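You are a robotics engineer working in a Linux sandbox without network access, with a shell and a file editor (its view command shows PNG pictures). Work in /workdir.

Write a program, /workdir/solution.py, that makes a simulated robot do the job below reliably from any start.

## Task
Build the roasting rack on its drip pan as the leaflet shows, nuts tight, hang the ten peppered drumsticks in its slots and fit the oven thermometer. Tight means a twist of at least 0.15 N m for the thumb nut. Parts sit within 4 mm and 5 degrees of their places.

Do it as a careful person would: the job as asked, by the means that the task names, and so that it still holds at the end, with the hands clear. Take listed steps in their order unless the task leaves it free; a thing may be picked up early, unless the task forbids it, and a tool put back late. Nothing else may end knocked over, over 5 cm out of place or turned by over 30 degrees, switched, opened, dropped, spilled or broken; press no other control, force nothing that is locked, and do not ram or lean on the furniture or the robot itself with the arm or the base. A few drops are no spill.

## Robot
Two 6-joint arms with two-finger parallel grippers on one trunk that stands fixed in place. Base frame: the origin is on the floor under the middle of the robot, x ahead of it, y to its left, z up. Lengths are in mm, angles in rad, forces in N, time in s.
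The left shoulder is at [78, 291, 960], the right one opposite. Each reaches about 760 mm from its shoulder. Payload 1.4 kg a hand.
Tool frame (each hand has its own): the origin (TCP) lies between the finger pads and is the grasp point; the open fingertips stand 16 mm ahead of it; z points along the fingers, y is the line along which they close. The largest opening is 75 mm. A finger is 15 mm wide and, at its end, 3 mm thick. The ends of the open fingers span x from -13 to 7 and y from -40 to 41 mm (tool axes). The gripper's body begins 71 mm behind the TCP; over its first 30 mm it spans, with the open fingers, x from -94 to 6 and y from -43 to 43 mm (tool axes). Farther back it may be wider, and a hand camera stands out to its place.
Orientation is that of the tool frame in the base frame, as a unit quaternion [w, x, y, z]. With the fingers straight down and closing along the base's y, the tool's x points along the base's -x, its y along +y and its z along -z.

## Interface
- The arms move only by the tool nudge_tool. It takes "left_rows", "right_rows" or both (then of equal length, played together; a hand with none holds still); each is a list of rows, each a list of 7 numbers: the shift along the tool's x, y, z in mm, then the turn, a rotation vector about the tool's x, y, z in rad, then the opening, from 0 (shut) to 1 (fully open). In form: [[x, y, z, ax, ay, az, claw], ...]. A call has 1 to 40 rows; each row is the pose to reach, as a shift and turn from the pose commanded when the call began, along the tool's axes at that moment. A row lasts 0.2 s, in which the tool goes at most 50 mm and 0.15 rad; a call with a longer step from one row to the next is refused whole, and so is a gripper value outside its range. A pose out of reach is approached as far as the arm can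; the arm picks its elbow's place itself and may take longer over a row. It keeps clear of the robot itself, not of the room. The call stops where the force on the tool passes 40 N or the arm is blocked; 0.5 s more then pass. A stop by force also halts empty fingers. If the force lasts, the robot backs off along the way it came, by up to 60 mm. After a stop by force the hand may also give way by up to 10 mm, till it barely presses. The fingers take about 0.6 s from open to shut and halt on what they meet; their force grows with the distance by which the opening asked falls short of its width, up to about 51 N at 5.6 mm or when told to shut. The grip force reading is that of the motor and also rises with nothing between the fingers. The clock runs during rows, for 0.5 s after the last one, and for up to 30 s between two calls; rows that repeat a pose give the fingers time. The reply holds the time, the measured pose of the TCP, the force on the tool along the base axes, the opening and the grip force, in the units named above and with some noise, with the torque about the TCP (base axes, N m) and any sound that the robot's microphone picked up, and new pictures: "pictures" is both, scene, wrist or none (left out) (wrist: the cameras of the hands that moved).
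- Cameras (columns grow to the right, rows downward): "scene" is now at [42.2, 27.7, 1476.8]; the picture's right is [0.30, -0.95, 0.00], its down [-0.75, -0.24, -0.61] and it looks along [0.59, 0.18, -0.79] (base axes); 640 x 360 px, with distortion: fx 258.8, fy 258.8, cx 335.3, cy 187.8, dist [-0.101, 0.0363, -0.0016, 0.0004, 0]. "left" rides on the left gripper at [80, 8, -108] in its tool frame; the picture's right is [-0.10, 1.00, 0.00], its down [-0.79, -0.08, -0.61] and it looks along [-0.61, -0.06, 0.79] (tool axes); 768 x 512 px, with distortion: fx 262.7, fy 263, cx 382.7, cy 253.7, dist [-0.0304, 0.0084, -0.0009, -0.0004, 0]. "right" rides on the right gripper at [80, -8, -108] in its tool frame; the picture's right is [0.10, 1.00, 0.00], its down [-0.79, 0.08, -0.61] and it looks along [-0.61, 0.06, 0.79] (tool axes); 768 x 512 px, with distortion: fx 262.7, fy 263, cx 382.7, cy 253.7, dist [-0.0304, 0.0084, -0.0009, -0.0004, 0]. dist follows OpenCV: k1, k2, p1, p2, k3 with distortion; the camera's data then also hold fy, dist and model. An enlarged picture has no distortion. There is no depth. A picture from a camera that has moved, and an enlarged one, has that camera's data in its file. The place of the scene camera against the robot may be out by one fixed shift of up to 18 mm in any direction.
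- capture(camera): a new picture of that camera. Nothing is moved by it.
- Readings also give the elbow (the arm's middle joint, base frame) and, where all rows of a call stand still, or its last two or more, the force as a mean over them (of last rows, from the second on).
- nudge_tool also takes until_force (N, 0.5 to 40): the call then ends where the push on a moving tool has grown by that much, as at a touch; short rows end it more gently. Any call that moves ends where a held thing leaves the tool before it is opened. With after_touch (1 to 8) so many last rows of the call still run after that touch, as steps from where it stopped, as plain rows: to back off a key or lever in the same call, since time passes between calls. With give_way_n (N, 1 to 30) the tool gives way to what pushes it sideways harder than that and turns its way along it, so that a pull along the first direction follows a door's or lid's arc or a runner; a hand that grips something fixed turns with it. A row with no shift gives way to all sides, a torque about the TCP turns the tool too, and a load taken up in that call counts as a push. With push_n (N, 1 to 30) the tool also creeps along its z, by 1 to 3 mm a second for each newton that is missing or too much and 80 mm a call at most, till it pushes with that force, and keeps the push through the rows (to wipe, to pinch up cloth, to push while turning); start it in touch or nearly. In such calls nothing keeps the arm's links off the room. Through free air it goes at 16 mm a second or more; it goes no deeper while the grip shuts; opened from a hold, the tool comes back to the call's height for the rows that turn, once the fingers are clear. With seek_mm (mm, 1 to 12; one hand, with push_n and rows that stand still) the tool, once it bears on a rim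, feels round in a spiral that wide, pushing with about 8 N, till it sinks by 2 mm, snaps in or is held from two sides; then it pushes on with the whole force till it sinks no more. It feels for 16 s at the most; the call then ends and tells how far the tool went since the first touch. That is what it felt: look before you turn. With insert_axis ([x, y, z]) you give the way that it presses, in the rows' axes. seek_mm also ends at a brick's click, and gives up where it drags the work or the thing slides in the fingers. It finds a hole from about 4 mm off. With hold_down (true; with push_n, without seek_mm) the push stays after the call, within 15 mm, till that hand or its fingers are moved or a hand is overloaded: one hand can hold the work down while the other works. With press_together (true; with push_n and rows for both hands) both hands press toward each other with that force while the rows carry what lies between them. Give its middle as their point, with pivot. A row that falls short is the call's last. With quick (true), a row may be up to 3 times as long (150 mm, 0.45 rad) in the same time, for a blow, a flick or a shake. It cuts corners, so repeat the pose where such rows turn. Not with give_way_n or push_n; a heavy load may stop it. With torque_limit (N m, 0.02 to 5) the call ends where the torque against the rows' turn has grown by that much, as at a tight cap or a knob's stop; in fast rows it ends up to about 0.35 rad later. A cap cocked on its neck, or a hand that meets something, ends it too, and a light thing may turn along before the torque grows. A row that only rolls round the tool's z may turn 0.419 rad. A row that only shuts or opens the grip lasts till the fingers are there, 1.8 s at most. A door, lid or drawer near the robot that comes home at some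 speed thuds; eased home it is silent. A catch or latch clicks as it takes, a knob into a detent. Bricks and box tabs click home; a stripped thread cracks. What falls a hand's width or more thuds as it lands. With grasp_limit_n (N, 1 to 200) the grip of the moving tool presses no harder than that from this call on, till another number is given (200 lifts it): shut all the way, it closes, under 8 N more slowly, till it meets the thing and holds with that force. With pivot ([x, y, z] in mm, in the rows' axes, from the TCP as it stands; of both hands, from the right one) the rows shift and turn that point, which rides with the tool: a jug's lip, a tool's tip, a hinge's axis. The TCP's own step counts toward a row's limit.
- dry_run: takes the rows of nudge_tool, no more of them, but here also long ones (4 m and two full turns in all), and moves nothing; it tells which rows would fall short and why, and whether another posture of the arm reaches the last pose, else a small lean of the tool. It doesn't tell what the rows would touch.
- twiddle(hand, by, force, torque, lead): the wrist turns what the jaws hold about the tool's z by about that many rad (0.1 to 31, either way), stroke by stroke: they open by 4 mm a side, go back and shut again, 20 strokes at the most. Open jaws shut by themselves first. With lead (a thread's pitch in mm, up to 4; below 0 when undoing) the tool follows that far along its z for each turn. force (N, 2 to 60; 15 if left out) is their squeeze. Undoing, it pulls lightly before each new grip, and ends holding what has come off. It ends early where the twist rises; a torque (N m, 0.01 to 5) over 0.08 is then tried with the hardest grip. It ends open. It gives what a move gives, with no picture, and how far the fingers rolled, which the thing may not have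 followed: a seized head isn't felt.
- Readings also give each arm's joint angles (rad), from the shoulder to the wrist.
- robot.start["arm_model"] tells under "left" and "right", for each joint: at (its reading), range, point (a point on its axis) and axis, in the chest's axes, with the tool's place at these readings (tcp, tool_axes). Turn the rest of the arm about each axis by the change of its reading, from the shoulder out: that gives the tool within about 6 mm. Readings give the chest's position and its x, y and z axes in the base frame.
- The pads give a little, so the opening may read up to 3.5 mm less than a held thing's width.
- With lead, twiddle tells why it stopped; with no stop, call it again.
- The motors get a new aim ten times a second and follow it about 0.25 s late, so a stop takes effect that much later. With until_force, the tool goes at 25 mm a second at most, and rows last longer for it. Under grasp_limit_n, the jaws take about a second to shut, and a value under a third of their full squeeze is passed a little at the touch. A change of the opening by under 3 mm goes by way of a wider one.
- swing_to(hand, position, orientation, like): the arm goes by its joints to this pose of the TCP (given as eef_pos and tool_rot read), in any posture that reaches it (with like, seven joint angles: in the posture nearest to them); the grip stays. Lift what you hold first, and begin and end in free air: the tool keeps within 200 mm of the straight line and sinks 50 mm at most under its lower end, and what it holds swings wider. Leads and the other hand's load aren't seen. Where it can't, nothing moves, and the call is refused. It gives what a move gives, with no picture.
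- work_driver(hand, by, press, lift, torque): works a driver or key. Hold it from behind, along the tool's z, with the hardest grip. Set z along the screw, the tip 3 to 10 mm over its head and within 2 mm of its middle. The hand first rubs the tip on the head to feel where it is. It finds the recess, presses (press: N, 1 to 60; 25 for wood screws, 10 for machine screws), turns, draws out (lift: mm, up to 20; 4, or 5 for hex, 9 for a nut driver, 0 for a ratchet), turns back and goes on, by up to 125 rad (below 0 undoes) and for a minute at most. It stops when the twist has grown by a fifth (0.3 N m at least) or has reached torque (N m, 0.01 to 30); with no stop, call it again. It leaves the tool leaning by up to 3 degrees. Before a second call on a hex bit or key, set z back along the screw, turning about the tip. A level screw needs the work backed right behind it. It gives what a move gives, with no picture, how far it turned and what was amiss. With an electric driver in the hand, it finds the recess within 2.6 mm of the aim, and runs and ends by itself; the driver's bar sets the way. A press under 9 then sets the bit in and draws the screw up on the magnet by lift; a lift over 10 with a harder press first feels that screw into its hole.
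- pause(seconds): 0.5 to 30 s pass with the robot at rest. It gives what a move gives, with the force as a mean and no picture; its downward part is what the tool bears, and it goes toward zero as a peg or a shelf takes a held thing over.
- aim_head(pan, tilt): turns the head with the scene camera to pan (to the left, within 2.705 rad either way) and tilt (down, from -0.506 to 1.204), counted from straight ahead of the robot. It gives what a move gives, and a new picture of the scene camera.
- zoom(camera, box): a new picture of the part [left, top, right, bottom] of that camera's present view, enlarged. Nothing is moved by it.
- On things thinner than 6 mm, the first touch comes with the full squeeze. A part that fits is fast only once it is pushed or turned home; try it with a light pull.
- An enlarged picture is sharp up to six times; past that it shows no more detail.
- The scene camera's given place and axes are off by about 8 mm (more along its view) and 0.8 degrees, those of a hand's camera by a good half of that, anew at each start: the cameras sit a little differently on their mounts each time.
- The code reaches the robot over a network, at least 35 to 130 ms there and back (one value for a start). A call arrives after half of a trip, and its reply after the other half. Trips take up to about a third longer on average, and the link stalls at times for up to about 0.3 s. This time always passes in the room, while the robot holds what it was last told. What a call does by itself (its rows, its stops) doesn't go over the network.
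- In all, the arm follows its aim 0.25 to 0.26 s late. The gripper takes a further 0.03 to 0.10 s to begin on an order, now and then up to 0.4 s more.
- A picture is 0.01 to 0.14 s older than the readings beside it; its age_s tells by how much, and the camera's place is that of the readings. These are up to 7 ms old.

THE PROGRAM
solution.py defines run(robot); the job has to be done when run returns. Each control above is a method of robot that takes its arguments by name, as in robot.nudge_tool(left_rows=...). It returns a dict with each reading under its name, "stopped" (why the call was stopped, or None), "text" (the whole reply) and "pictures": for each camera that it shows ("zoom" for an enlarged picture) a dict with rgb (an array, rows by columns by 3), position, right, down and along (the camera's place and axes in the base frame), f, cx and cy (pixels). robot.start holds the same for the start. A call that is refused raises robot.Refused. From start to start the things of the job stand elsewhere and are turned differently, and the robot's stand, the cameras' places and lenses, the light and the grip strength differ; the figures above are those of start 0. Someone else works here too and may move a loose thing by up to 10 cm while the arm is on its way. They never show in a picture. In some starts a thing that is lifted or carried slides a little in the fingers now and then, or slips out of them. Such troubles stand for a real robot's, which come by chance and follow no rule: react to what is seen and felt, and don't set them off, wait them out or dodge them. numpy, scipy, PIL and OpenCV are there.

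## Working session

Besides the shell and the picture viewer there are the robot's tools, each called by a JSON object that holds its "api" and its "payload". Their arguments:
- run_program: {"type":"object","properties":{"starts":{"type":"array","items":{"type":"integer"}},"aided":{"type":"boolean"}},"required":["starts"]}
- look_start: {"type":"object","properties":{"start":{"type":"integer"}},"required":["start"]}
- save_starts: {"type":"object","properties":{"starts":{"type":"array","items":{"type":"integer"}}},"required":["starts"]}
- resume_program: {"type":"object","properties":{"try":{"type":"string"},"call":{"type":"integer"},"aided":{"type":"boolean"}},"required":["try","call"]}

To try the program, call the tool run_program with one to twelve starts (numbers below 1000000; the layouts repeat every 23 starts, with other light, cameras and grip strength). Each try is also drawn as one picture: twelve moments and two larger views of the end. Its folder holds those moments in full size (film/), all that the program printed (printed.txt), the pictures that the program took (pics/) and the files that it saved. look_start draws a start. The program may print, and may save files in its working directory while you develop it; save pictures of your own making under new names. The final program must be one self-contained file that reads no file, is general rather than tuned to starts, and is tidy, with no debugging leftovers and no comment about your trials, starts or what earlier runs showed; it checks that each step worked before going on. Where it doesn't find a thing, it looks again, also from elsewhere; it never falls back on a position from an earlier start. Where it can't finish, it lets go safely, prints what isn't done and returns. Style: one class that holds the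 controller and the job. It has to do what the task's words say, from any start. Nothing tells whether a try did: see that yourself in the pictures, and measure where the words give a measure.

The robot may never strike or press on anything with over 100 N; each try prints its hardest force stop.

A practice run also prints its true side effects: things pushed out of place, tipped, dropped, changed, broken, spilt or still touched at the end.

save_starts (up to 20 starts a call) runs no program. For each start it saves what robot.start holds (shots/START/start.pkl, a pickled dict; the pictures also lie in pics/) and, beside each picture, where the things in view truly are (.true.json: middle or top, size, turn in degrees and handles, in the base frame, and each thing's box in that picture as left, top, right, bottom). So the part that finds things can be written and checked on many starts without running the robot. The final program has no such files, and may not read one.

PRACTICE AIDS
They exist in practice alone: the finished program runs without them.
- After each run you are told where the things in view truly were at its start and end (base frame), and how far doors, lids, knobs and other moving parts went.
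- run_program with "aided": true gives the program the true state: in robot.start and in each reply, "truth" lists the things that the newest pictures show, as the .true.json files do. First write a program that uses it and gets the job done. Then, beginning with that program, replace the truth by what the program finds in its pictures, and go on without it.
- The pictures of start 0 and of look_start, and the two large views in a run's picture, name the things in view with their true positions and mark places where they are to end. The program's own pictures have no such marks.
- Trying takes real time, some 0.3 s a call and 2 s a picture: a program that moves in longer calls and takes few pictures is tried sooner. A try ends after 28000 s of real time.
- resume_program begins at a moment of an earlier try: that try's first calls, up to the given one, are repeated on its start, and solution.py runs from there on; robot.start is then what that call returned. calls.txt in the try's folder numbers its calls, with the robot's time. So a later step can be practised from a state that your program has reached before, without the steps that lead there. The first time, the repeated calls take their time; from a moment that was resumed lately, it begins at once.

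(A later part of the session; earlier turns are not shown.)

```bash
cd /workdir; show(){ awk -v a=$2 -v b=$3 '{n=substr($1,2)+0} n>=a&&n<=b' runs/018_start$1/log.txt | cut -c1-250 | grep -v "  look"; echo ----; }; for s in 52 65 49 57 59; do awk '/STEP thermometer/{f=1} f' runs/018_start$s/log.txt | cut -c1-220 | grep -v "  look\|fitted \(drum\|nut\|plate\)" | head -34; echo -----; done
```

```text
[952 2005s] STEP thermometer [  0.   0. 866.]
[952 2005s] PICK right thermometer [ 212.4 -316.5  747. ] t180 y-108 at 25.0 d9 h-108 l-49 r0 -> [  27. -483.  762.] t90 h-30 l40 r0
[955 2031s]   close True [ 211.7 -314.6  743.9] t167 y39
[955 2031s]   picked False right [ 209.4 -344.4  852.6] F [-3.9  1.6  2.1] w 20.2
[955 2031s] PICK right thermometer [ 211.7 -314.6  743.9] t167 y39 at 45.0 d9 h-77 l44 r11 -> [ -84. -243.  772.] t90 h-60 l-40 r0
[958 2052s]   close True [ 211.7 -317.7  745.7] t179 y-97
[958 2052s]   picked False right [ 198.7 -294.9  817.2] F [ 4.6  1.3 -0.8] w 20.2
[958 2052s] PICK right thermometer [ 211.7 -317.7  745.7] t179 y-97 at 25.0 d9 h-116 l-48 r0 -> [  27. -483.  762.] t90 h-30 l40 r0
[963 2078s]   close True [ 212.8 -315.5  739.2] t172 y51
[963 2078s]   picked False right [ 196.6 -341.3  843.6] F [-2.   1.2  1.3] w 20.2
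[963 2078s] PICK right thermometer [ 212.8 -315.5  739.2] t172 y51 at 45.0 d9 h-81 l44 r6 -> [ -84. -243.  772.] t90 h-60 l-40 r0
[966 2104s]   close True [ 211.1 -317.6  745.6] t179 y-81
[969 2113s]   settle 2 [-0.4  0.3 -1.4]
[971 2117s]   picked True right [ 209.  -311.3  855. ] F [-2.8 -0.5 -0.9] w 3.4
[979 2130s] PICK left thermometer [-120.  -180.   771.8] t90 y120 at 74.0 d6 h-60 l30 r0 -> [189. 180. 750.] t72 h0 l12 r0
[983 2160s]   close True [-117.9 -188.8  772.9] t90 y120
[987 2171s]   settle 3 [ 0.1 -1.   1.7]
[989 2175s]   picked True left [-119.6 -184.9  858.5] F [-0.4 -0.7 -2.6] w 42.1
[989 2175s] RECOVER <run_path>.Trouble: no free way for the left arm ['insist', 'fit', 'fit', 'push_in', 'bring', 'set_down', 'travel', 'route', 'route']
[991 2187s] PHASE TIME UP all
[1027 2225s] [([0.0, 43.0, 858.0], -88.0, 0), ([53.0, 44.0, 858.0], -89.0, 0), ([106.0, 46.0, 858.0], -37.0, 0), ([-109.0, 45.0, 858.0], -44.0, 0), ([-54.0, 46.0, 858.0], -88.0, 0), ([107.0, -46.0, 858.0], 38.0, 0), ([0.
[1027 2225s] END real 4420 cpu 267
-----
[973 2018s] STEP thermometer [  0.   0. 866.]
[973 2018s] PICK right thermometer [ 167.5 -312.1  767.7] t65 y159 at 74.0 d6 h-14 l34 r-14 -> [  0.   0. 866.] t0 h-90 l-30 r0
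[978 2025s]   close True [ 163.3 -312.5  770.6] t68 y162
[982 2036s]   picked True right [ 158.3 -311.8  850.6] F [-3.6  0.7 -3.9] w 41.9
[987 2043s]   hold 29 0.52 [ 0.6 -1.   4.8] [ 4.9  3.1 -0.2] w 41.9 tilt 4.6
[990 2046s]   mouth 478 0.78 [0. 0. 0.]
[994 2055s]   settle 3 [-0.7 -1.7 -0.4]
[995 2057s]   plumb 72>61 aim [0. 0.] from [-0.7 -1.7 71.6] to [ 0.8  0.9 63.3] F [8. 2. 2.]
[996 2059s]   plumb 61>44 aim [0. 0.] from [ 0.8  0.9 63.3] to [-0.7  1.5 44.2] F [11.  3.  3.]
[997 2060s]   plumb 44>28 aim [0. 0.] from [-0.7  1.5 44.2] to [ 1.7  5.6 28.2] F [8. 2. 6.]
[998 2062s]   plumb 28>11 aim [0. 0.] from [ 1.7  5.6 28.2] to [ 4.2 12.8 26.8] F [4. 0. 7.]
[1005 2072s]   fitted thermometer scene 0.06 [  3.3   4.6 873.5] off [3.3 4.6 7.5] [-0.4  0.   0. ] TRUE [([70.7, -0.6, 947.0], -125.0, 180)]
[1006 2078s]   aim_hand [  0.   0. 940.] right
[1008 2078s]   fitted thermometer right 0.14 [  3.7  -3.1 871.7] off [ 3.7 -3.1  5.7] [-0.6 -0.2  0. ] TRUE [([70.7, -0.6, 947.0], -125.0, 180)]
[1008 2078s] RECOVER <run_path>.Trouble: a thermometer is not in its place ['insist', 'fit', 'fit', 'push_in', 'confirm']
[1011 2085s] STEP thermometer [  0.   0. 866.]
[1011 2085s]   reclaim?
[1014 2086s]   fitted thermometer scene 0.07 [  2.7   5.  874.1] off [2.7 5.  8.1] [-0.3 -0.   0. ] TRUE [([70.7, -0.6, 947.0], -125.0, 180)]
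[1022 2089s] stock thermometer [ 72.1  -1.1 913.9] t180 y159
[1022 2089s] PICK left thermometer [ 72.1  -1.1 913.9] t180 y159 at 45.0 d9 h-28 l49 r0 -> [-120.  343.  772.] t90 h89 l-40 r0
[1025 2120s]   close True [ 72.3  -1.8 913.6] t180 y152
[1028 2129s]   settle 2 [ 0.3 -0.2  0.6]
[1030 2133s]   picked True left [  66.3    3.5 1026.5] F [-9.5  4.2 -4.7] w 3.4
[1038 2147s] PICK right thermometer [-120.   270.   771.8] t90 y-90 at 74.0 d12 h90 l40 r-15 -> [  0.   0. 866.] t0 h-90 l-50 r0
[1043 2172s]   close True [-120.6  269.8  772.3] t89 y-90
[1047 2183s]   settle 3 [-0.3  2.9  3.8]
[1049 2187s]   picked True right [-123.4  262.6  860.6] F [ 0.3 -0.2 -3.3] w 42.2
[1053 2195s]   hold 53 0.60 [-7.7  0.5  2. ] [-0.1 -4.   0.2] w 42.2 tilt 3.7
[1056 2197s]   mouth 490 0.79 [0. 0. 0.]
[1057 2199s] PHASE TIME UP all
[1086 2242s] [([105.5, 45.6, 858.0], -30.0, 0), ([51.5, 47.3, 858.0], -67.0, 0), ([-2.5, 47.1, 858.0], -77.0, 0), ([-54.5, 43.8, 858.0], -83.0, 0), ([-111.7, 78.5, 777.0], 95.0, 84), ([-109.5, 43.5, 858.0], 90.0, 0), ([1
[1086 2242s] END real 4423 cpu 220
-----
[1016 1987s] STEP thermometer [  0.   0. 866.]
[1016 1987s] PICK right thermometer [ 146.4 -339.3  777.7] t64 y180 at 74.0 d6 h13 l21 r-26 -> [  0.   0. 866.] t0 h-75 l-40 r0
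[1019 1992s]   close True [ 151.6 -341.3  770.9] t64 y178
[1023 2002s]   picked True right [ 147.4 -340.4  855.9] F [-0.9  0.2 -3.2] w 42.3
[1026 2008s]   hold 72 0.90 [18.4 -3.3 12.9] [-1.6 15.7  7.9] w 42.3 tilt 15.7
[1029 2010s]   mouth 455 0.81 [0. 0. 0.]
[1029 2010s] RECOVER <run_path>.Trouble: a pose is out of the right arm's reach ['insist', 'fit', 'fit', 'push_in', 'mate', 'glide', 'travel']
[1037 2033s] STEP thermometer [  0.   0. 866.]
[1037 2033s] PICK right thermometer [ 151.6 -341.3  770.9] t64 y178 at 74.0 d6 h8 l22 r-19 -> [  0.   0. 866.] t0 h165 l-40 r0
[1042 2040s]   close True [ 152.6 -345.4  769.9] t64 y179
[1045 2048s]   settle 2 [0.8 0.2 0.8]
[1047 2052s]   picked True right [ 148.9 -343.7  853.1] F [-2.5 -0.5 -4.3] w 42.3
[1050 2058s]   hold 51 0.91 [ 0.  -0.1 -1.3] [ 0.1 -0.6  0.1] w 42.3 tilt 0.7
[1053 2060s]   mouth 219 0.76 [0. 0. 0.]
[1056 2067s]   settle 2 [-0.2  0.1 -0.9]
[1057 2069s]   plumb 72>61 aim [0. 0.] from [-0.2  0.1 71.1] to [ 0.2  0.2 65.1] F [-1. -3.  2.]
[1061 2078s]   settle 3 [ 0.1 -1.   0.5]
[1062 2080s]   plumb 72>61 aim [ 0.7 -0.7] from [ 0.1 -1.  72.5] to [ 0.6 -1.  61.1] F [ 0. -1.  1.]
[1063 2082s]   plumb 61>44 aim [ 0.7 -0.7] from [ 0.6 -1.  61.1] to [ 0.3 -2.5 46.7] F [1. 1. 2.]
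[1064 2083s]   plumb 44>28 aim [ 0.7 -0.7] from [ 0.3 -2.5 46.7] to [ 1.  -2.7 32. ] F [-0.  1.  2.]
[1065 2085s]   plumb 28>11 aim [ 0.7 -0.7] from [ 1.  -2.7 32. ] to [ 1.4 -3.2 15.4] F [1. 0. 2.]
[1066 2086s]   plumb 11>-6 aim [ 0.7 -0.7] from [ 1.4 -3.2 15.4] to [ 2.6 -3.7  1.9] F [1. 2. 4.]
[1074 2099s]   fitted thermometer scene 0.47 [  1.5   0.6 865.3] off [ 1.5  0.6 -0.7] [0.  0.3 0. ] TRUE [([0.0, 0.0, 908.0], -139.0, 0)]
[1075 2101s] CHECKPOINT all 1075
[1102 2118s]   fitted thermometer scene 0.47 [  2.3   0.7 864.3] off [ 2.3  0.7 -1.7] [0.1 0.2 0. ] TRUE [([0.0, 0.0, 908.0], -139.0, 0)]
[1102 2118s] [([106.0, 46.0, 858.0], -38.0, 0), ([-1.0, 44.0, 858.0], -89.0, 0), ([54.0, 47.0, 858.0], -92.0, 0), ([-54.0, 45.0, 858.0], -93.0, 0), ([-108.0, 44.0, 858.0], -92.0, 0), ([-140.0, -202.0, 766.0], -92.0, 93),
[1102 2118s] END real 4077 cpu 290
-----
[1061 1941s] STEP thermometer [  0.   0. 866.]
[1061 1941s] PICK right thermometer [-197.7 -416.6  762. ] t92 y-157 at 74.0 d12 h-156 l-52 r0 -> [  0.   0. 866.] t0 h29 l40 r0
[1064 1946s]   close True [-203.2 -412.6  759.4] t88 y-157
[1065 1949s]   ! nudge_tool ["right hand out of reach, approached as far as the arm can: row 1 (row 1: the arm would meet the robot's body; short by 7.0 mm and 0.017 rad)"]
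[1065 1949s] RECOVER <run_path>.Trouble: the right arm was stopped: it cannot get there ['insist', 'fit', 'fit', 'push_in', 'bring', 'pick_up', 'pick_up', 'slide', 'follow', 'send']
[1069 1956s] STEP thermometer [  0.   0. 866.]
[1069 1956s] PICK right thermometer [-203.2 -412.6  759.4] t88 y-157 at 74.0 d12 h23 l37 r-3 -> [  0.   0. 866.] t0 h-90 l-50 r0
[1074 1980s]   close True [-201.6 -415.1  762.8] t90 y-157
[1078 1991s]   picked True right [-209.4 -415.6  849.7] F [ 0.4  0.1 -4.5] w 42.4
[1081 1996s]   hold 47 0.54 [-0.7 -0.3  0.2] [0.  0.2 0.3] w 42.4 tilt 0.3
[1082 1996s]   mouth 7 0.64 [0.6 1.3 0.1]
[1086 2006s]   settle 3 [-0.  -0.5 -3.1]
[1087 2007s]   plumb 72>61 aim [0.6 1.3] from [-0.  -0.5 68.9] to [-0.2 -0.4 62.1] F [1. 0. 2.]
[1088 2009s]   plumb 61>44 aim [0.6 1.3] from [-0.2 -0.4 62.1] to [-1.4 -0.8 45.8] F [-0. -0.  3.]
[1089 2010s]   plumb 44>28 aim [0.6 1.3] from [-1.4 -0.8 45.8] to [-1.6 -0.9 29.8] F [1. 1. 2.]
[1090 2012s]   plumb 28>11 aim [0.6 1.3] from [-1.6 -0.9 29.8] to [-1.7 -0.8 12.7] F [ 1. -0.  2.]
[1091 2014s]   plumb 11>-6 aim [0.6 1.3] from [-1.7 -0.8 12.7] to [-0.3  0.   0.6] F [0. 0. 2.]
[1098 2023s]   fitted thermometer scene 0.45 [  1.3   1.  865.9] off [ 1.3  1.  -0.1] [0.5 0.8 0. ] TRUE [([-0.2, 0.7, 908.0], -172.0, 0)]
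[1099 2025s] CHECKPOINT all 1099
[1120 2038s]   fitted thermometer scene 0.45 [  1.6   1.  865.6] off [ 1.6  1.  -0.4] [0.5 0.8 0. ] TRUE [([-0.2, 0.7, 908.0], -172.0, 0)]
[1120 2038s] [([103.8, 44.6, 858.0], -37.0, 0), ([52.8, 46.7, 858.0], -66.0, 0), ([-1.2, 45.7, 858.0], -83.0, 0), ([-57.2, 44.8, 858.0], -89.0, 0), ([-108.2, 43.9, 858.0], 68.0, 0), ([106.7, -45.4, 858.0], 53.0, 0), ([51
[1120 2038s] END real 4111 cpu 214
-----
[916 2013s] STEP thermometer [  0.   0. 866.]
[916 2013s] PICK right thermometer [   7.  -534.1  747. ] t179 y121 at 25.0 d9 h-133 l-50 r0 -> [-183. -483.  762.] t90 h-30 l40 r0
[919 2029s]   close True [   3.1 -537.4  744.1] t171 y43
[919 2029s]   picked False right [ -12.9 -559.2  848.6] F [-3.5  3.2  1.5] w 20.2
[919 2029s] PICK right thermometer [   3.1 -537.4  744.1] t171 y43 at 25.0 d9 h77 l-42 r-5 -> [-183.  174.  772.] t90 h29 l40 r0
[925 2056s]   close True [   5.  -534.7  747.3] t175 y-66
[925 2056s]   picked False right [  -2.1 -519.7  843.5] F [-1.4  0.   2.3] w 20.2
[925 2056s] PICK right thermometer [   5.  -534.7  747.3] t175 y-66 at 25.0 d9 h-132 l-58 r4 -> [-156.  147.  772.] t90 h59 l29 r0
[931 2084s]   close True [   1.8 -539.6  743.2] t168 y32
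[931 2084s]   picked False right [ -20.9 -554.1  843. ] F [ 0.9 -0.4  1.2] w 20.2
[931 2084s] PICK right thermometer [   1.8 -539.6  743.2] t168 y32 at 25.0 d9 h71 l-40 r-7 -> [-183.  174.  772.] t90 h29 l40 r0
[937 2109s]   close True [   4.7 -535.4  742.8] t174 y-57
[937 2109s]   picked False right [  -4.8 -521.8  842.4] F [-2.8  0.   1. ] w 20.2
[937 2109s] PICK right thermometer [   4.7 -535.4  742.8] t174 y-57 at 25.0 d9 h-125 l-47 r5 -> [-183.  174.  772.] t90 h29 l40 r0
[941 2130s]   close True [   6.  -537.1  738. ] t168 y26
[941 2130s]   picked False right [ -17.3 -552.1  842.1] F [-1.2  2.9  1.6] w 20.2
[941 2130s] PICK right thermometer [   6.  -537.1  738. ] t168 y26 at 25.0 d9 h64 l-40 r-7 -> [-183.  174.  772.] t90 h29 l40 r0
[947 2154s]   close True [   5.  -535.6  746.8] t174 y-68
[947 2154s]   picked False right [   2.7 -519.4  838. ] F [-8.4 -0.5 -0.4] w 20.2
[947 2154s] PICK right thermometer [   5.  -535.6  746.8] t174 y-68 at 25.0 d9 h-136 l-47 r5 -> [-183.  174.  772.] t90 h29 l40 r0
[953 2176s]   close True [   2.2 -539.9  746.3] t173 y18
[953 2176s]   picked False right [ -17.1 -549.5  847.4] F [-0.4  0.6  2.4] w 20.2
[953 2176s] PICK right thermometer [   2.2 -539.9  746.3] t173 y18 at 25.0 d9 h76 l-46 r-5 -> [-183.  174.  772.] t90 h29 l40 r0
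[955 2196s] PHASE TIME UP all
[973 2214s] [([106.0, 47.0, 858.0], -36.0, 0), ([56.0, 48.0, 858.0], -66.0, 0), ([0.0, 47.0, 858.0], -80.0, 0), ([-53.0, 47.0, 858.0], 90.0, 0), ([134.0, 202.0, 766.0], 92.0, 93), ([-110.0, 40.0, 858.0], 94.0, 0), ([-65.
[973 2214s] END real 4374 cpu 301
-----
```

```bash
cd /workdir/src; wc -l *.py; cat a_geo.py b_vis.py
```

```text
   285 a_geo.py
   196 b_vis.py
   414 c_parts.py
   291 d_arm.py
   246 e_look.py
   223 f_find.py
   405 g_handle.py
   131 h_job.py
     4 z_run.py
  2195 total
"""Builds the drumstick roaster: legs, plate, thumb nuts, drumsticks and thermometer.

All places are kept in the site frame, which goes with the drip pan: its origin lies on the floor
under the pan's middle, x runs along the pan away from the robot and z points up.
Lengths are in mm, angles in rad.
Every hand picture is matched to the edges of the kit, which keeps a model of each arm's errors
up to date; moves are planned through that model against boxes that stand for the things around.
"""
from contextlib import suppress
from types import SimpleNamespace as Record

import cv2
import numpy as np
from scipy.sparse.csgraph import dijkstra
from scipy.spatial.transform import Rotation

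DEG = np.pi / 180
UP = np.array([0., 0., 1.])
HANDS = ("left", "right")

# The arm: six joints, mirrored so that both arms share one set of equations.
MIRROR = {"left": -1, "right": 1}
SHOULDER = {"left": np.array([60., 300., 960.]), "right": np.array([60., -300., 960.])}
JOINT_AXES = (2, 1, 1, 1, 0, 2)
JOINT_OFFSETS = np.array([[0, 0, 0], [20, 0, 0], [0, 0, 264], [-60, 0, 245], [0, 0, 74], [0, 0, 0.]])
TOOL_OFFSET = np.array([44, 0, 166.3])
FOREARM, FOREARM_BEND = np.hypot(60, 245), np.arctan2(60, 245)
JOINT_LOW = np.array([-2.583, -1.535, FOREARM_BEND + 0.2, -1.535, -1.535, -2.059])
JOINT_HIGH = np.array([2.583, 2.059, 3.054, 1.535, 1.535, 2.059])
LINK_MASSES = ((1, 1.47, (0, 0, 132)), (2, 0.98, (-30, 0, 122)), (3, 0.47, (0, 0, 37)),
               (4, 0.4, (0, 0, 20)), (5, 0.5, (5, 0, 85)))
FULL_OPENING, JAW_ROOM, REGRASP_COST = 75.0, 16.0, 1.5
CAMERA_PLACE, CAMERA_AXIS = np.array([80., 0, -108]), np.array([-0.61, 0, 0.79])

# The arm's errors, as (usual value, spread). Per joint, in degrees: offset, sag per N m, slack
# that gravity takes up, slack behind the motor, and a part that changes from pose to pose.
# Then the shift of the shoulder, and the shift and turn of the camera on its mount.
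ERROR_PRIOR = np.hstack([
    np.array([[0, -0.7, 0.7, 0.7, 0, 0], [1.0, 0.8, 0.8, 2.5, 1.5, 2.5]]) * DEG,
    np.array([[0, 0.07, -0.05, 0.5, 1, 0], [0, 0.02, 0.15, 0.3, 1.5, 0]]) * DEG,
    np.array([[0, 0, 0, 0.12, 0.15, 0.6], [0, 0, 0, 0.1, 0.25, 0.5]]) * DEG,
    np.array([[-0.14, -0.07, -0.03, -0.03, -0.1, -0.07], [0.04, 0.04, 0.03, 0.03, 0.04, 0.04]]) * DEG,
    np.array([[0, 0, 0, 0, 0, 0], [0.07, 0.06, 0.08, 0.12, 0.15, 0.2]]) * DEG,
    [[0, 0, 0], [14, 12, 7]],
    [[0, 0, 0], [4, 4, 4]],
    np.array([[0, 0, 0], [0.5, 0.5, 0.5]]) * DEG])
PASSING, SHOULDER_SHIFT, MOUNT = slice(24, 30), slice(30, 33), slice(33, 39)

# Postures for measuring them: degrees aside from the pan, reach, height, and the lean, roll and tilt of the hand.
VIEWPOINTS = np.array([[0, 330, 1010, 5, 0, 0], [25, 380, 990, 12, 55, 0], [-5, 330, 990, 5, -50, 0],
                       [15, 470, 985, 40, 10, 0], [30, 330, 980, 0, 20, 25], [0, 400, 985, 20, -10, -20]])
HEAD = np.array([20., 0, 1480])

# The kit.
TABLE_TOP, MAT_TOP, PAN_FLOOR, PAN_RIM, SOCKET_TOP = 740.0, 749.8, 754.0, 768.8, 779.1
MAT_HALF, PAN_HALF, PLATE_HALF = (170, 440), (166.5, 92.5), (158, 70)
CORNERS = np.array([[143., 45], [143, -45], [-143, 45], [-143, -45]])
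HOLES = np.c_[CORNERS, np.zeros(4)]
LEG_HALF, LEG_LENGTH, STUD_LENGTH = 6.0, 150.0, 16.0
PLATE_THICKNESS, BOSS_RADIUS, BOSS_HEIGHT = 3.0, 12.0, 27.0
PLATE_TOP = PAN_FLOOR + LEG_LENGTH + PLATE_THICKNESS
SLOTS, SLOT_SEAT = np.array([108., 54, 0, -54, -108]), 44.5
KNUCKLE, STEM_LENGTH = 8.0, 68.0
THREAD_LENGTH, THREAD_PITCH, NUT_OPENING = 6.3, 1.0, 42.0
TABLE = (-210, -590), (350, 520)
MAT_COLOUR = np.array([1.61, 1, 0.96])

# Turning a nut: the squeeze that runs it down and slips once it is seated, the squeeze that tests it,
# and the twist, in N m over the arm's own friction, that it must resist then.
RUNNING_SQUEEZE, TESTING_SQUEEZE, TIGHT_TWIST = 18, 36, 0.22
# The squeeze under which a drumstick swings straight.
LOOSE_SQUEEZE = 1.5
# The ground is taken to lie a little lower than it does, so that fingertips may brush it.
BRUSH, ATTEMPTS = 3.5, 8


def frame(origin=(0, 0, 0), axes=np.eye(3)):
    """Pose matrices from origins and axes, of which either may be a stack."""
    origin, axes = np.asarray(origin, float), np.asarray(axes, float)
    pose = np.zeros(np.broadcast_shapes(origin.shape[:-1], axes.shape[:-2]) + (4, 4))
    pose[..., :3, :3], pose[..., :3, 3], pose[..., 3, 3] = axes, origin, 1
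    return pose


def inverse(pose):
    return np.linalg.inv(pose)


def placed(pose, points):
    return np.asarray(points, float) @ np.swapaxes(pose[..., :3, :3], -1, -2) + pose[..., None, :3, 3]


def turn(vector):
    vector = np.array(vector, float)
    return Rotation.from_rotvec(vector.reshape(-1, 3)).as_matrix().reshape(vector.shape + (3,))


def turn_of(axes):
    return Rotation.from_matrix(axes).as_rotvec()


def spin(axis, angle):
    """Turns about the x, y or z axis."""
    i, j = (axis + 1) % 3, (axis + 2) % 3
    axes = np.zeros(np.shape(angle) + (3, 3))
    axes[..., axis, axis] = 1
    axes[..., i, i] = axes[..., j, j] = np.cos(angle)
    axes[..., j, i], axes[..., i, j] = np.sin(angle), -np.sin(angle)
    return axes


def shifted(pose, shift):
    return frame(pose[..., :3, 3] + shift, pose[..., :3, :3])


def nudged(pose, change):
    """The pose shifted, and turned about its own origin, along the outer axes."""
    return frame(pose[:3, 3] + change[:3], turn(change[3:6]) @ pose[:3, :3])


def difference(goal, pose):
    return np.r_[goal[:3, 3] - pose[:3, 3], turn_of(goal[:3, :3] @ pose[:3, :3].T)]


def between(start, goal, count):
    change = difference(goal, start)
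    return np.array([nudged(start, change * k / count) for k in range(1, count + 1)])


def pointing(heading, lean):
    """Tool axes with level jaws: the fingers point down, leant forward along the heading."""
    return spin(2, heading) @ spin(1, np.pi - np.asarray(lean))


def heading_of(tool):
    return np.arctan2(-tool[0, 1], tool[1, 1])


def lean_of(tool):
    return np.arctan2(-tool[2, 0], -tool[2, 2])


def unit(vectors):
    return vectors / np.maximum(np.linalg.norm(vectors, axis=-1, keepdims=True), 1e-9)


def grid(*values):
    return [column.ravel() for column in np.meshgrid(*values, indexing="ij")]


def eased(count):
    """Shares of a way that is gone in about this many rows, with a gentle start and end."""
    return np.r_[0.4, np.arange(1, count) + 0.2, count, count + 0.4] / (count + 0.4)


def over_pan(points):
    return (np.abs(points[..., :2]) < np.add(PAN_HALF, 15)).all(-1)


def link_frames(joints):
    """The frames of the six links and the tool, from the shoulder."""
    frames, pose = [], np.eye(4)
    for k in range(6):
        pose = pose @ frame(JOINT_OFFSETS[k], spin(JOINT_AXES[k], joints[..., k]))
        frames.append(pose)
    return frames + [pose @ frame(TOOL_OFFSET)]


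def joints_for(tool):
    """The joint angles for tool poses given from the shoulder; NaN where out of reach."""
    wrist = tool[..., :3, 3] - tool[..., :3, :3] @ TOOL_OFFSET
    swing = np.arctan2(wrist[..., 1], wrist[..., 0])
    axes = spin(2, -swing) @ tool[..., :3, :3]
    pitch = (np.arctan2(axes[..., 0, 2], axes[..., 2, 2]) + np.pi / 4) % (2 * np.pi) - np.pi / 4
    out = np.hypot(wrist[..., 0], wrist[..., 1]) - 20 - 74 * np.sin(pitch)
    height = wrist[..., 2] - 74 * np.cos(pitch)
    cosine = (out ** 2 + height ** 2 - 264 ** 2 - FOREARM ** 2) / (2 * 264 * FOREARM)
    bend = np.arccos(np.where(np.abs(cosine) <= 1, cosine, np.nan))
    upper = np.arctan2(out, height) - np.arctan2(FOREARM * np.sin(bend), 264 + FOREARM * cosine)
    elbow = bend + FOREARM_BEND
    return np.stack([swing, upper, elbow, pitch - upper - elbow, -np.arcsin(np.clip(axes[..., 1, 2], -1, 1)),
                     np.arctan2(axes[..., 1, 0], axes[..., 1, 1])], -1)


def joint_margin(joints):
    """How far the joints are from their ends; near full stretch, 100 mm of reach to spare count as 1 rad."""
    spare = 0.645 * ((joints[..., 2] - FOREARM_BEND) ** 2 - 0.04)
    return np.nan_to_num(np.minimum(np.minimum(joints - JOINT_LOW, JOINT_HIGH - joints).min(-1), spare), nan=-1)


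def gravity_torques(joints, load):
    frames = link_frames(joints)
    torques = np.zeros(joints.shape)
    for link, mass, centre in LINK_MASSES + ((6, load, (0, 0, 0)),):
        centre = placed(frames[link], [centre])[..., 0, :]
        for k in range(min(link, 5) + 1):
            moment = np.cross(centre - frames[k][..., :3, 3], -9.81e-3 * mass * UP)
            torques[..., k] += (moment * frames[k][..., :3, JOINT_AXES[k]]).sum(-1)
    return torques


def friction_play(torques):
    """How far each joint trails its command while it moves."""
    return np.array([3, 4.5, 6, 8, 8, 7]) * 1e-3 + np.abs(torques) * np.array([0, 0.9, 0.9, 1.5, 0, 0]) * 1e-3


def load_lead(joints, load):
    """How far a load pulls each joint from its command."""
    return (gravity_torques(joints, 0) - gravity_torques(joints, load)) / np.array([150, 150, 130, 80, 40, 40])


def balls_along(start, end, radius, count):
    return np.c_[np.linspace(start, end, count), np.full(count, radius)]


def gripper_balls(hand, opening):
    """Balls (x, y, z, radius) that fill the hand, in the tool frame."""
    balls = []
    for z, thickness, back, count in ((14, 3.4, -5, 3), (8, 4, -10, 3), (2, 5, -16, 4), (-5, 7, -22, 4),
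                                      (-13, 9, -29, 4), (-22, 13, -37, 4), (-33, 18, -50, 4), (-52, 32, -92, 4)):
        radius = thickness / 2
        for y in (-opening / 2 - radius, opening / 2 + radius):
            balls.append(balls_along((6 - radius, y, z), (back + radius, y, z), radius, count))
    balls += [balls_along((-80, y, -84), (-8, y, -84), 17, 4) for y in (-30, 0, 30)]
    balls += [balls_along((-44, 0, -112), (-44, 0, -166), 32, 3), balls_along((-4, 0, -120), (64, 0, -120), 9, 6),
              [[85, -8 * MIRROR[hand], -116, 17]]]
    return np.vstack(balls)


ARM_BALLS = ((2, balls_along((-55, 0, 30), (-60, 0, 245), 42, 5)),
             (3, np.array([[0, 0, 37, 38], [-58, 0, 74, 40], [-20, 0, 74, 36]])))


def box(pose, half, radius=0.0):
    """An obstacle: a box of these half sizes, swollen by a radius."""
    extent = np.abs(pose[:3, :3]) @ half + radius
    return Record(into=inverse(pose), half=np.array(half, float), radius=radius, low=pose[:3, 3] - extent, high=pose[:3, 3] + extent)


def corners_of(low, high):
    return np.array(grid(*zip(low, high)), float).T


def block(low, high, pose=np.eye(4)):
    low, high = np.array(low, float), np.array(high, float)
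    return box(pose @ frame((low + high) / 2), (high - low) / 2)


def robot_boxes(chest):
    """The trunk and the neck, from a pose midway between the shoulders."""
    return [box(chest @ frame((-60, 0, -260)), (150, 380, 270)), box(chest @ frame((-60, 0, 240)), (90, 60, 400))]


def pan_boxes():
    x, y = PAN_HALF
    return ([block((-x, -y, TABLE_TOP), (x, y, PAN_FLOOR))]
            + [block((-x, side - 2, TABLE_TOP), (x, side + 2, PAN_RIM)) for side in (2 - y, y - 2)]
            + [block((end - 2, -y, TABLE_TOP), (end + 2, y, PAN_RIM)) for end in (2 - x, x - 2)])


def distances(points, boxes, most=75.0):
    """From each point, of a list or a stack of lists, to the nearest box."""
    nearest = np.full(points.shape[:-1], most)
    lists = points.reshape(-1, *points.shape[-2:])
    low, high = lists.min(0, initial=1e4) - most, lists.max(0, initial=-1e4) + most
    for each in boxes:
        near = ((high > each.low) & (low < each.high)).all(1)
        if near.any():
            excess = np.abs(points[..., near, :] @ each.into[:3, :3].T + each.into[:3, 3]) - each.half
            outside, deepest = np.maximum(excess, 0), np.maximum(np.maximum(excess[..., 0], excess[..., 1]), excess[..., 2])
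            gap = np.sqrt(np.einsum("...i,...i", outside, outside)) + np.minimum(deepest, 0) - each.radius
            nearest[..., near] = np.minimum(nearest[..., near], gap)
    return nearest


def in_sight(eye, points, boxes):
    """Which points no box hides from the eye."""
    if not len(boxes):
        return np.ones(len(points), bool)
    into, reach = np.array([each.into for each in boxes]), np.array([[each.half + each.radius] for each in boxes])
    start = placed(into, [eye])
    span = placed(into, points) - start + 1e-9
    first, second = (-reach - start) / span, (reach - start) / span
    enter, leave = np.minimum(first, second).max(2), np.maximum(first, second).min(2)
    return ~((enter < leave) & (leave > 0) & (enter < 1 - 4 / np.linalg.norm(span, axis=2))).any(0)

# Edges are arrays of rows (x, y, z, and the edge's direction there).

def line_edges(start, end, count):
    start, end = np.array(start, float), np.array(end, float)
    along = (np.arange(count)[:, None] + 0.5) / count
    return np.hstack([start + (end - start) * along, np.tile((end - start) / np.linalg.norm(end - start), (count, 1))])


def polygon_edges(corners, z, step):
    corners = np.c_[corners, np.full(len(corners), z)]
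    return np.vstack([line_edges(a, b, max(1, round(np.linalg.norm(b - a) / step)))
                      for a, b in zip(corners, np.roll(corners, -1, 0))])


def arc_edges(centre, radius, angles):
    outward = np.c_[np.cos(angles), np.sin(angles), np.zeros(len(angles))]
    return np.hstack([centre + radius * outward, np.cross(UP, outward)])


def ring_edges(centre, radius, count):
    return arc_edges(centre, radius, np.arange(count) * 2 * np.pi / count)


def rectangle_edges(centre, half, step, rounding=0):
    """The anticlockwise outline of a level rectangle."""
    edges = []
    for k in range(4):
        a, b = half if k % 2 == 0 else half[::-1]
        side = [line_edges((a, rounding - b, 0), (a, b - rounding, 0), max(2, round(2 * (b - rounding) / step)))]
        if rounding:
            side.append(arc_edges((a - rounding, b - rounding, 0), rounding, np.array([15, 45, 75]) * DEG))
        edges.append(edges_at(frame(centre, spin(2, k * np.pi / 2)), np.vstack(side)))
    return np.vstack(edges)


def edges_at(pose, edges):
    return np.concatenate([placed(pose, edges[:, :3]), edges[:, 3:] @ np.swapaxes(pose[..., :3, :3], -1, -2)], -1)


def faces(eye, edges):
    """For an anticlockwise level outline: where the wall under it faces the eye."""
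    return ((eye - edges[:, :3]) * np.cross(edges[:, 3:], UP)).sum(1) > 0


def plate_outline(step):
    """The plate's top face, with its middle at the origin."""
    side = [(-158, -70)]
    for x in SLOTS[::-1]:
        side += [(x - 13.5, -70), (x - 9, -62), (x - 9, -34), (x + 9, -34), (x + 9, -62), (x + 13.5, -70)]
    side = np.array(side + [(158, -70)])
    return polygon_edges(np.vstack([side, -side]), 0, step)


def camera_pose(picture):
    axes = np.array([picture["right"], picture["down"], picture["along"]], float).T
    return frame(picture["position"], Rotation.from_matrix(axes).as_matrix())


def make_view(picture, pose, gains=1.0):
    """An undistorted picture with its camera, and a soft copy with these gains on its colours."""
    image, focal = np.ascontiguousarray(picture["rgb"]), picture["f"]
    centre = np.array([picture["cx"], picture["cy"]]) - 0.5
    if picture.get("dist") is not None:
        ideal = np.array([[focal, 0, centre[0]], [0, focal, centre[1]], [0, 0, 1]])
        lens = ideal.copy()
        lens[1, 1] = picture.get("fy", focal)
        image = cv2.undistort(image, lens, np.array(picture["dist"], float), None, ideal)
    return Record(image=image, soft=cv2.GaussianBlur(image * np.float32(gains), (0, 0), 0.8), focal=focal, centre=centre,
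                  pose=pose, scale=max(1, focal / 263) ** 0.7, mask=np.zeros(image.shape[:2], np.uint8))


def project(view, points):
    local = (points - view.pose[:3, 3]) @ view.pose[:3, :3]
    return view.centre + view.focal * local[..., :2] / np.maximum(local[..., 2:], 1e-3)


def sample(image, pixels):
    flat = np.clip(pixels, -9, 9999).reshape(-1, 2).astype(np.float32)
    rows = np.resize(flat, (len(flat) // 1000 + 1, 1000, 2))
    values = cv2.remap(image, rows, None, cv2.INTER_LINEAR, borderMode=cv2.BORDER_REPLICATE)
    return values.reshape((-1,) + image.shape[2:])[:len(flat)].reshape(pixels.shape[:-1] + image.shape[2:])


def in_view(view, pixels, border=3):
    height, width = view.image.shape[:2]
    inside = ((pixels > border) & (pixels < np.array([width, height]) - 1 - border)).all(-1)
    return inside if view.mask is None else inside & (sample(view.mask, pixels) == 0)


def project_edges(view, edges):
    """The pixels of edges, and unit normals that point to their right as seen in the picture."""
    pixels = project(view, edges[..., :3])
    along = project(view, edges[..., :3] + 0.3 * edges[..., 3:]) - pixels
    return pixels, unit(along)[..., ::-1] * [-1, 1]


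def thinned(view, edges):
    """The edges in view, without those that crowd together in the picture."""
    pixels = project(view, edges[:, :3])
    first = np.unique(pixels // 5, axis=0, return_index=True)[1]
    return edges[first[in_view(Record(image=view.image, mask=None), pixels[first], -40)]]


def match_edges(view, edges, reach):
    """For each edge, the strongest step in colour within reach of it."""
    reach = np.ceil(reach * view.scale)
    pixels, normals = project_edges(view, edges)
    seen = in_view(view, pixels, reach + 2)
    offsets = np.arange(-reach - 1, reach + 1.01, 0.5)
    across = pixels[:, None] + offsets[:, None] * normals[:, None]
    profile = sum(sample(view.soft, across + k * normals[:, None, ::-1] * [1, -1]) for k in (-1.5, 0, 1.5)) / 3
    steps, offsets = np.linalg.norm(profile[:, 2:] - profile[:, :-2], axis=2), offsets[1:-1]
    best = np.clip(np.argmax(steps * np.exp(-0.5 * (offsets / reach) ** 2), 1), 1, len(offsets) - 2)
    before, peak, after = (steps[np.arange(len(best)), best + k] for k in (-1, 0, 1))
    offset = offsets[best] + 0.5 * np.clip(0.5 * (before - after) / np.minimum(before - 2 * peak + after, -1e-6), -1, 1)
    return pixels + normals * offset[:, None], normals, seen, seen & (peak > 4) & (np.abs(offset) < reach - 0.5)


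def fit_edges(views, shape, spread, reaches=(6, 3, 2), start=None):
    """Finds the parameters at which shape(parameters, view) lies on the edges in the views.

    The spread is that of the parameters about zero, as deviations or as a covariance."""
    spread = np.asarray(spread, float)
    covariance = spread if spread.ndim == 2 else np.diag(spread ** 2)
    prior, probes = np.linalg.inv(covariance), np.diag(np.sqrt(np.diag(covariance)) * 1e-3)
    values = np.zeros(len(prior)) if start is None else np.array(start, float)
    for reach in reaches:
        matches = [match_edges(view, shape(values, view), reach) for view in views]

        def misses(at):
            return np.concatenate([((project(view, shape(at, view)[:, :3]) - pixels) * normals).sum(1)[found] / view.scale
                                   for view, (pixels, normals, _, found) in zip(views, matches)])

        miss = misses(values)
        slopes = np.array([(misses(values + probe) - miss) / probe.sum() for probe in probes]).T
        step = np.zeros(len(values))
        for width in np.geomspace(reach / 2, max(0.3, reach / 6), 6):
            weights = 1 / (1 + ((miss + slopes @ step) / width) ** 2) / (0.1 + len(miss) / 200)
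            information = slopes.T @ (slopes * weights[:, None])
            step = -np.linalg.solve(information + prior, slopes.T @ (weights * miss) + prior @ values)
        values = values + step
    hits = int((np.abs(miss + slopes @ step) < 0.9).sum())
    return Record(values=values, covariance=np.linalg.inv(information + prior), hits=hits,
                  share=hits / max(1, sum(match[2].sum() for match in matches)))


def redness(view):
    """A picture that is light on the mat, and dark on wood, which is more yellow, and on grey."""
    return 500 * np.clip(cv2.GaussianBlur(np.log(view.soft + 10) @ np.float32([1, -2, 1]), (0, 0), 1), 0.1, 0.3)[..., None]


def finger_edges(opening):
    """The outline of both fingers as the hand's camera sees it, in the tool frame."""
    edges = np.vstack([line_edges((6.3, 2.3, 15), (7, 7.4, -14.4), 10)[:-1], line_edges((7, 7.4, -14.4), (8.2, 23.5, -54.7), 12)[1:-3],
                       line_edges((7, 0.25, 14.8), (-5.6, -0.3, 16.2), 4), line_edges((-5.6, -0.3, 16.2), (-41, 1.2, -25), 14)[1:],
                       [[6.1, 1.8, 15.4, 0, 1, 0]]]) + [0, opening / 2, 0, 0, 0, 0]
    return np.vstack([edges, edges * [1, -1, 1, 1, -1, 1]])


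def edge_field(image, blur):
    """Where a picture has steps in colour, and their direction as a doubled angle."""
    down, across = np.gradient(image, axis=(0, 1))
    strength = (down ** 2 + across ** 2).sum(2) + 64
    field = np.dstack([(across ** 2 - down ** 2).sum(2) / strength, 2 * (across * down).sum(2) / strength])
    return cv2.GaussianBlur(field, (0, 0), blur)


def edge_scores(view, field, edges):
    """For stacks of edges: how much of each stack lies along steps in colour."""
    scores = []
    for part in np.array_split(edges, len(edges) // 2000 + 1):
        pixels, normals = project_edges(view, part)
        doubled = np.stack([normals[..., 0] ** 2 - normals[..., 1] ** 2, 2 * normals[..., 0] * normals[..., 1]], -1)
        scores.append(((sample(field, pixels) * doubled).sum(-1) * in_view(view, pixels)).mean(-1))
    return np.concatenate(scores)


def level_search(view, image, edges, stages):
    """The shift and turn on the level that lay some edges best on the steps in an image.

    A stage is: a step in place, a step in angle, how many steps are tried each way in x, y and angle, and a blur."""
    best = np.eye(4)
    for shift, angle, counts, blur in stages:
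        x, y, yaw = grid(*(np.arange(-count, count + 1) for count in counts))
        poses = best @ frame(shift * np.c_[x, y, 0 * x], spin(2, angle * yaw))
        best = poses[np.argmax(edge_scores(view, edge_field(image, blur), edges_at(poses, edges)))]
    return best


def cover(mask, view, centres, radii):
    """Marks what these balls hide."""
    depths = (centres - view.pose[:3, 3]) @ view.pose[:3, 2]
    for pixel, radius in zip(project(view, centres[depths > 0]), (view.focal * radii / np.maximum(depths, 30))[depths > 0]):
        cv2.circle(mask, tuple(int(v) for v in np.clip(pixel, -5000, 5000)), int(radius), 255, -1)
    return mask
```

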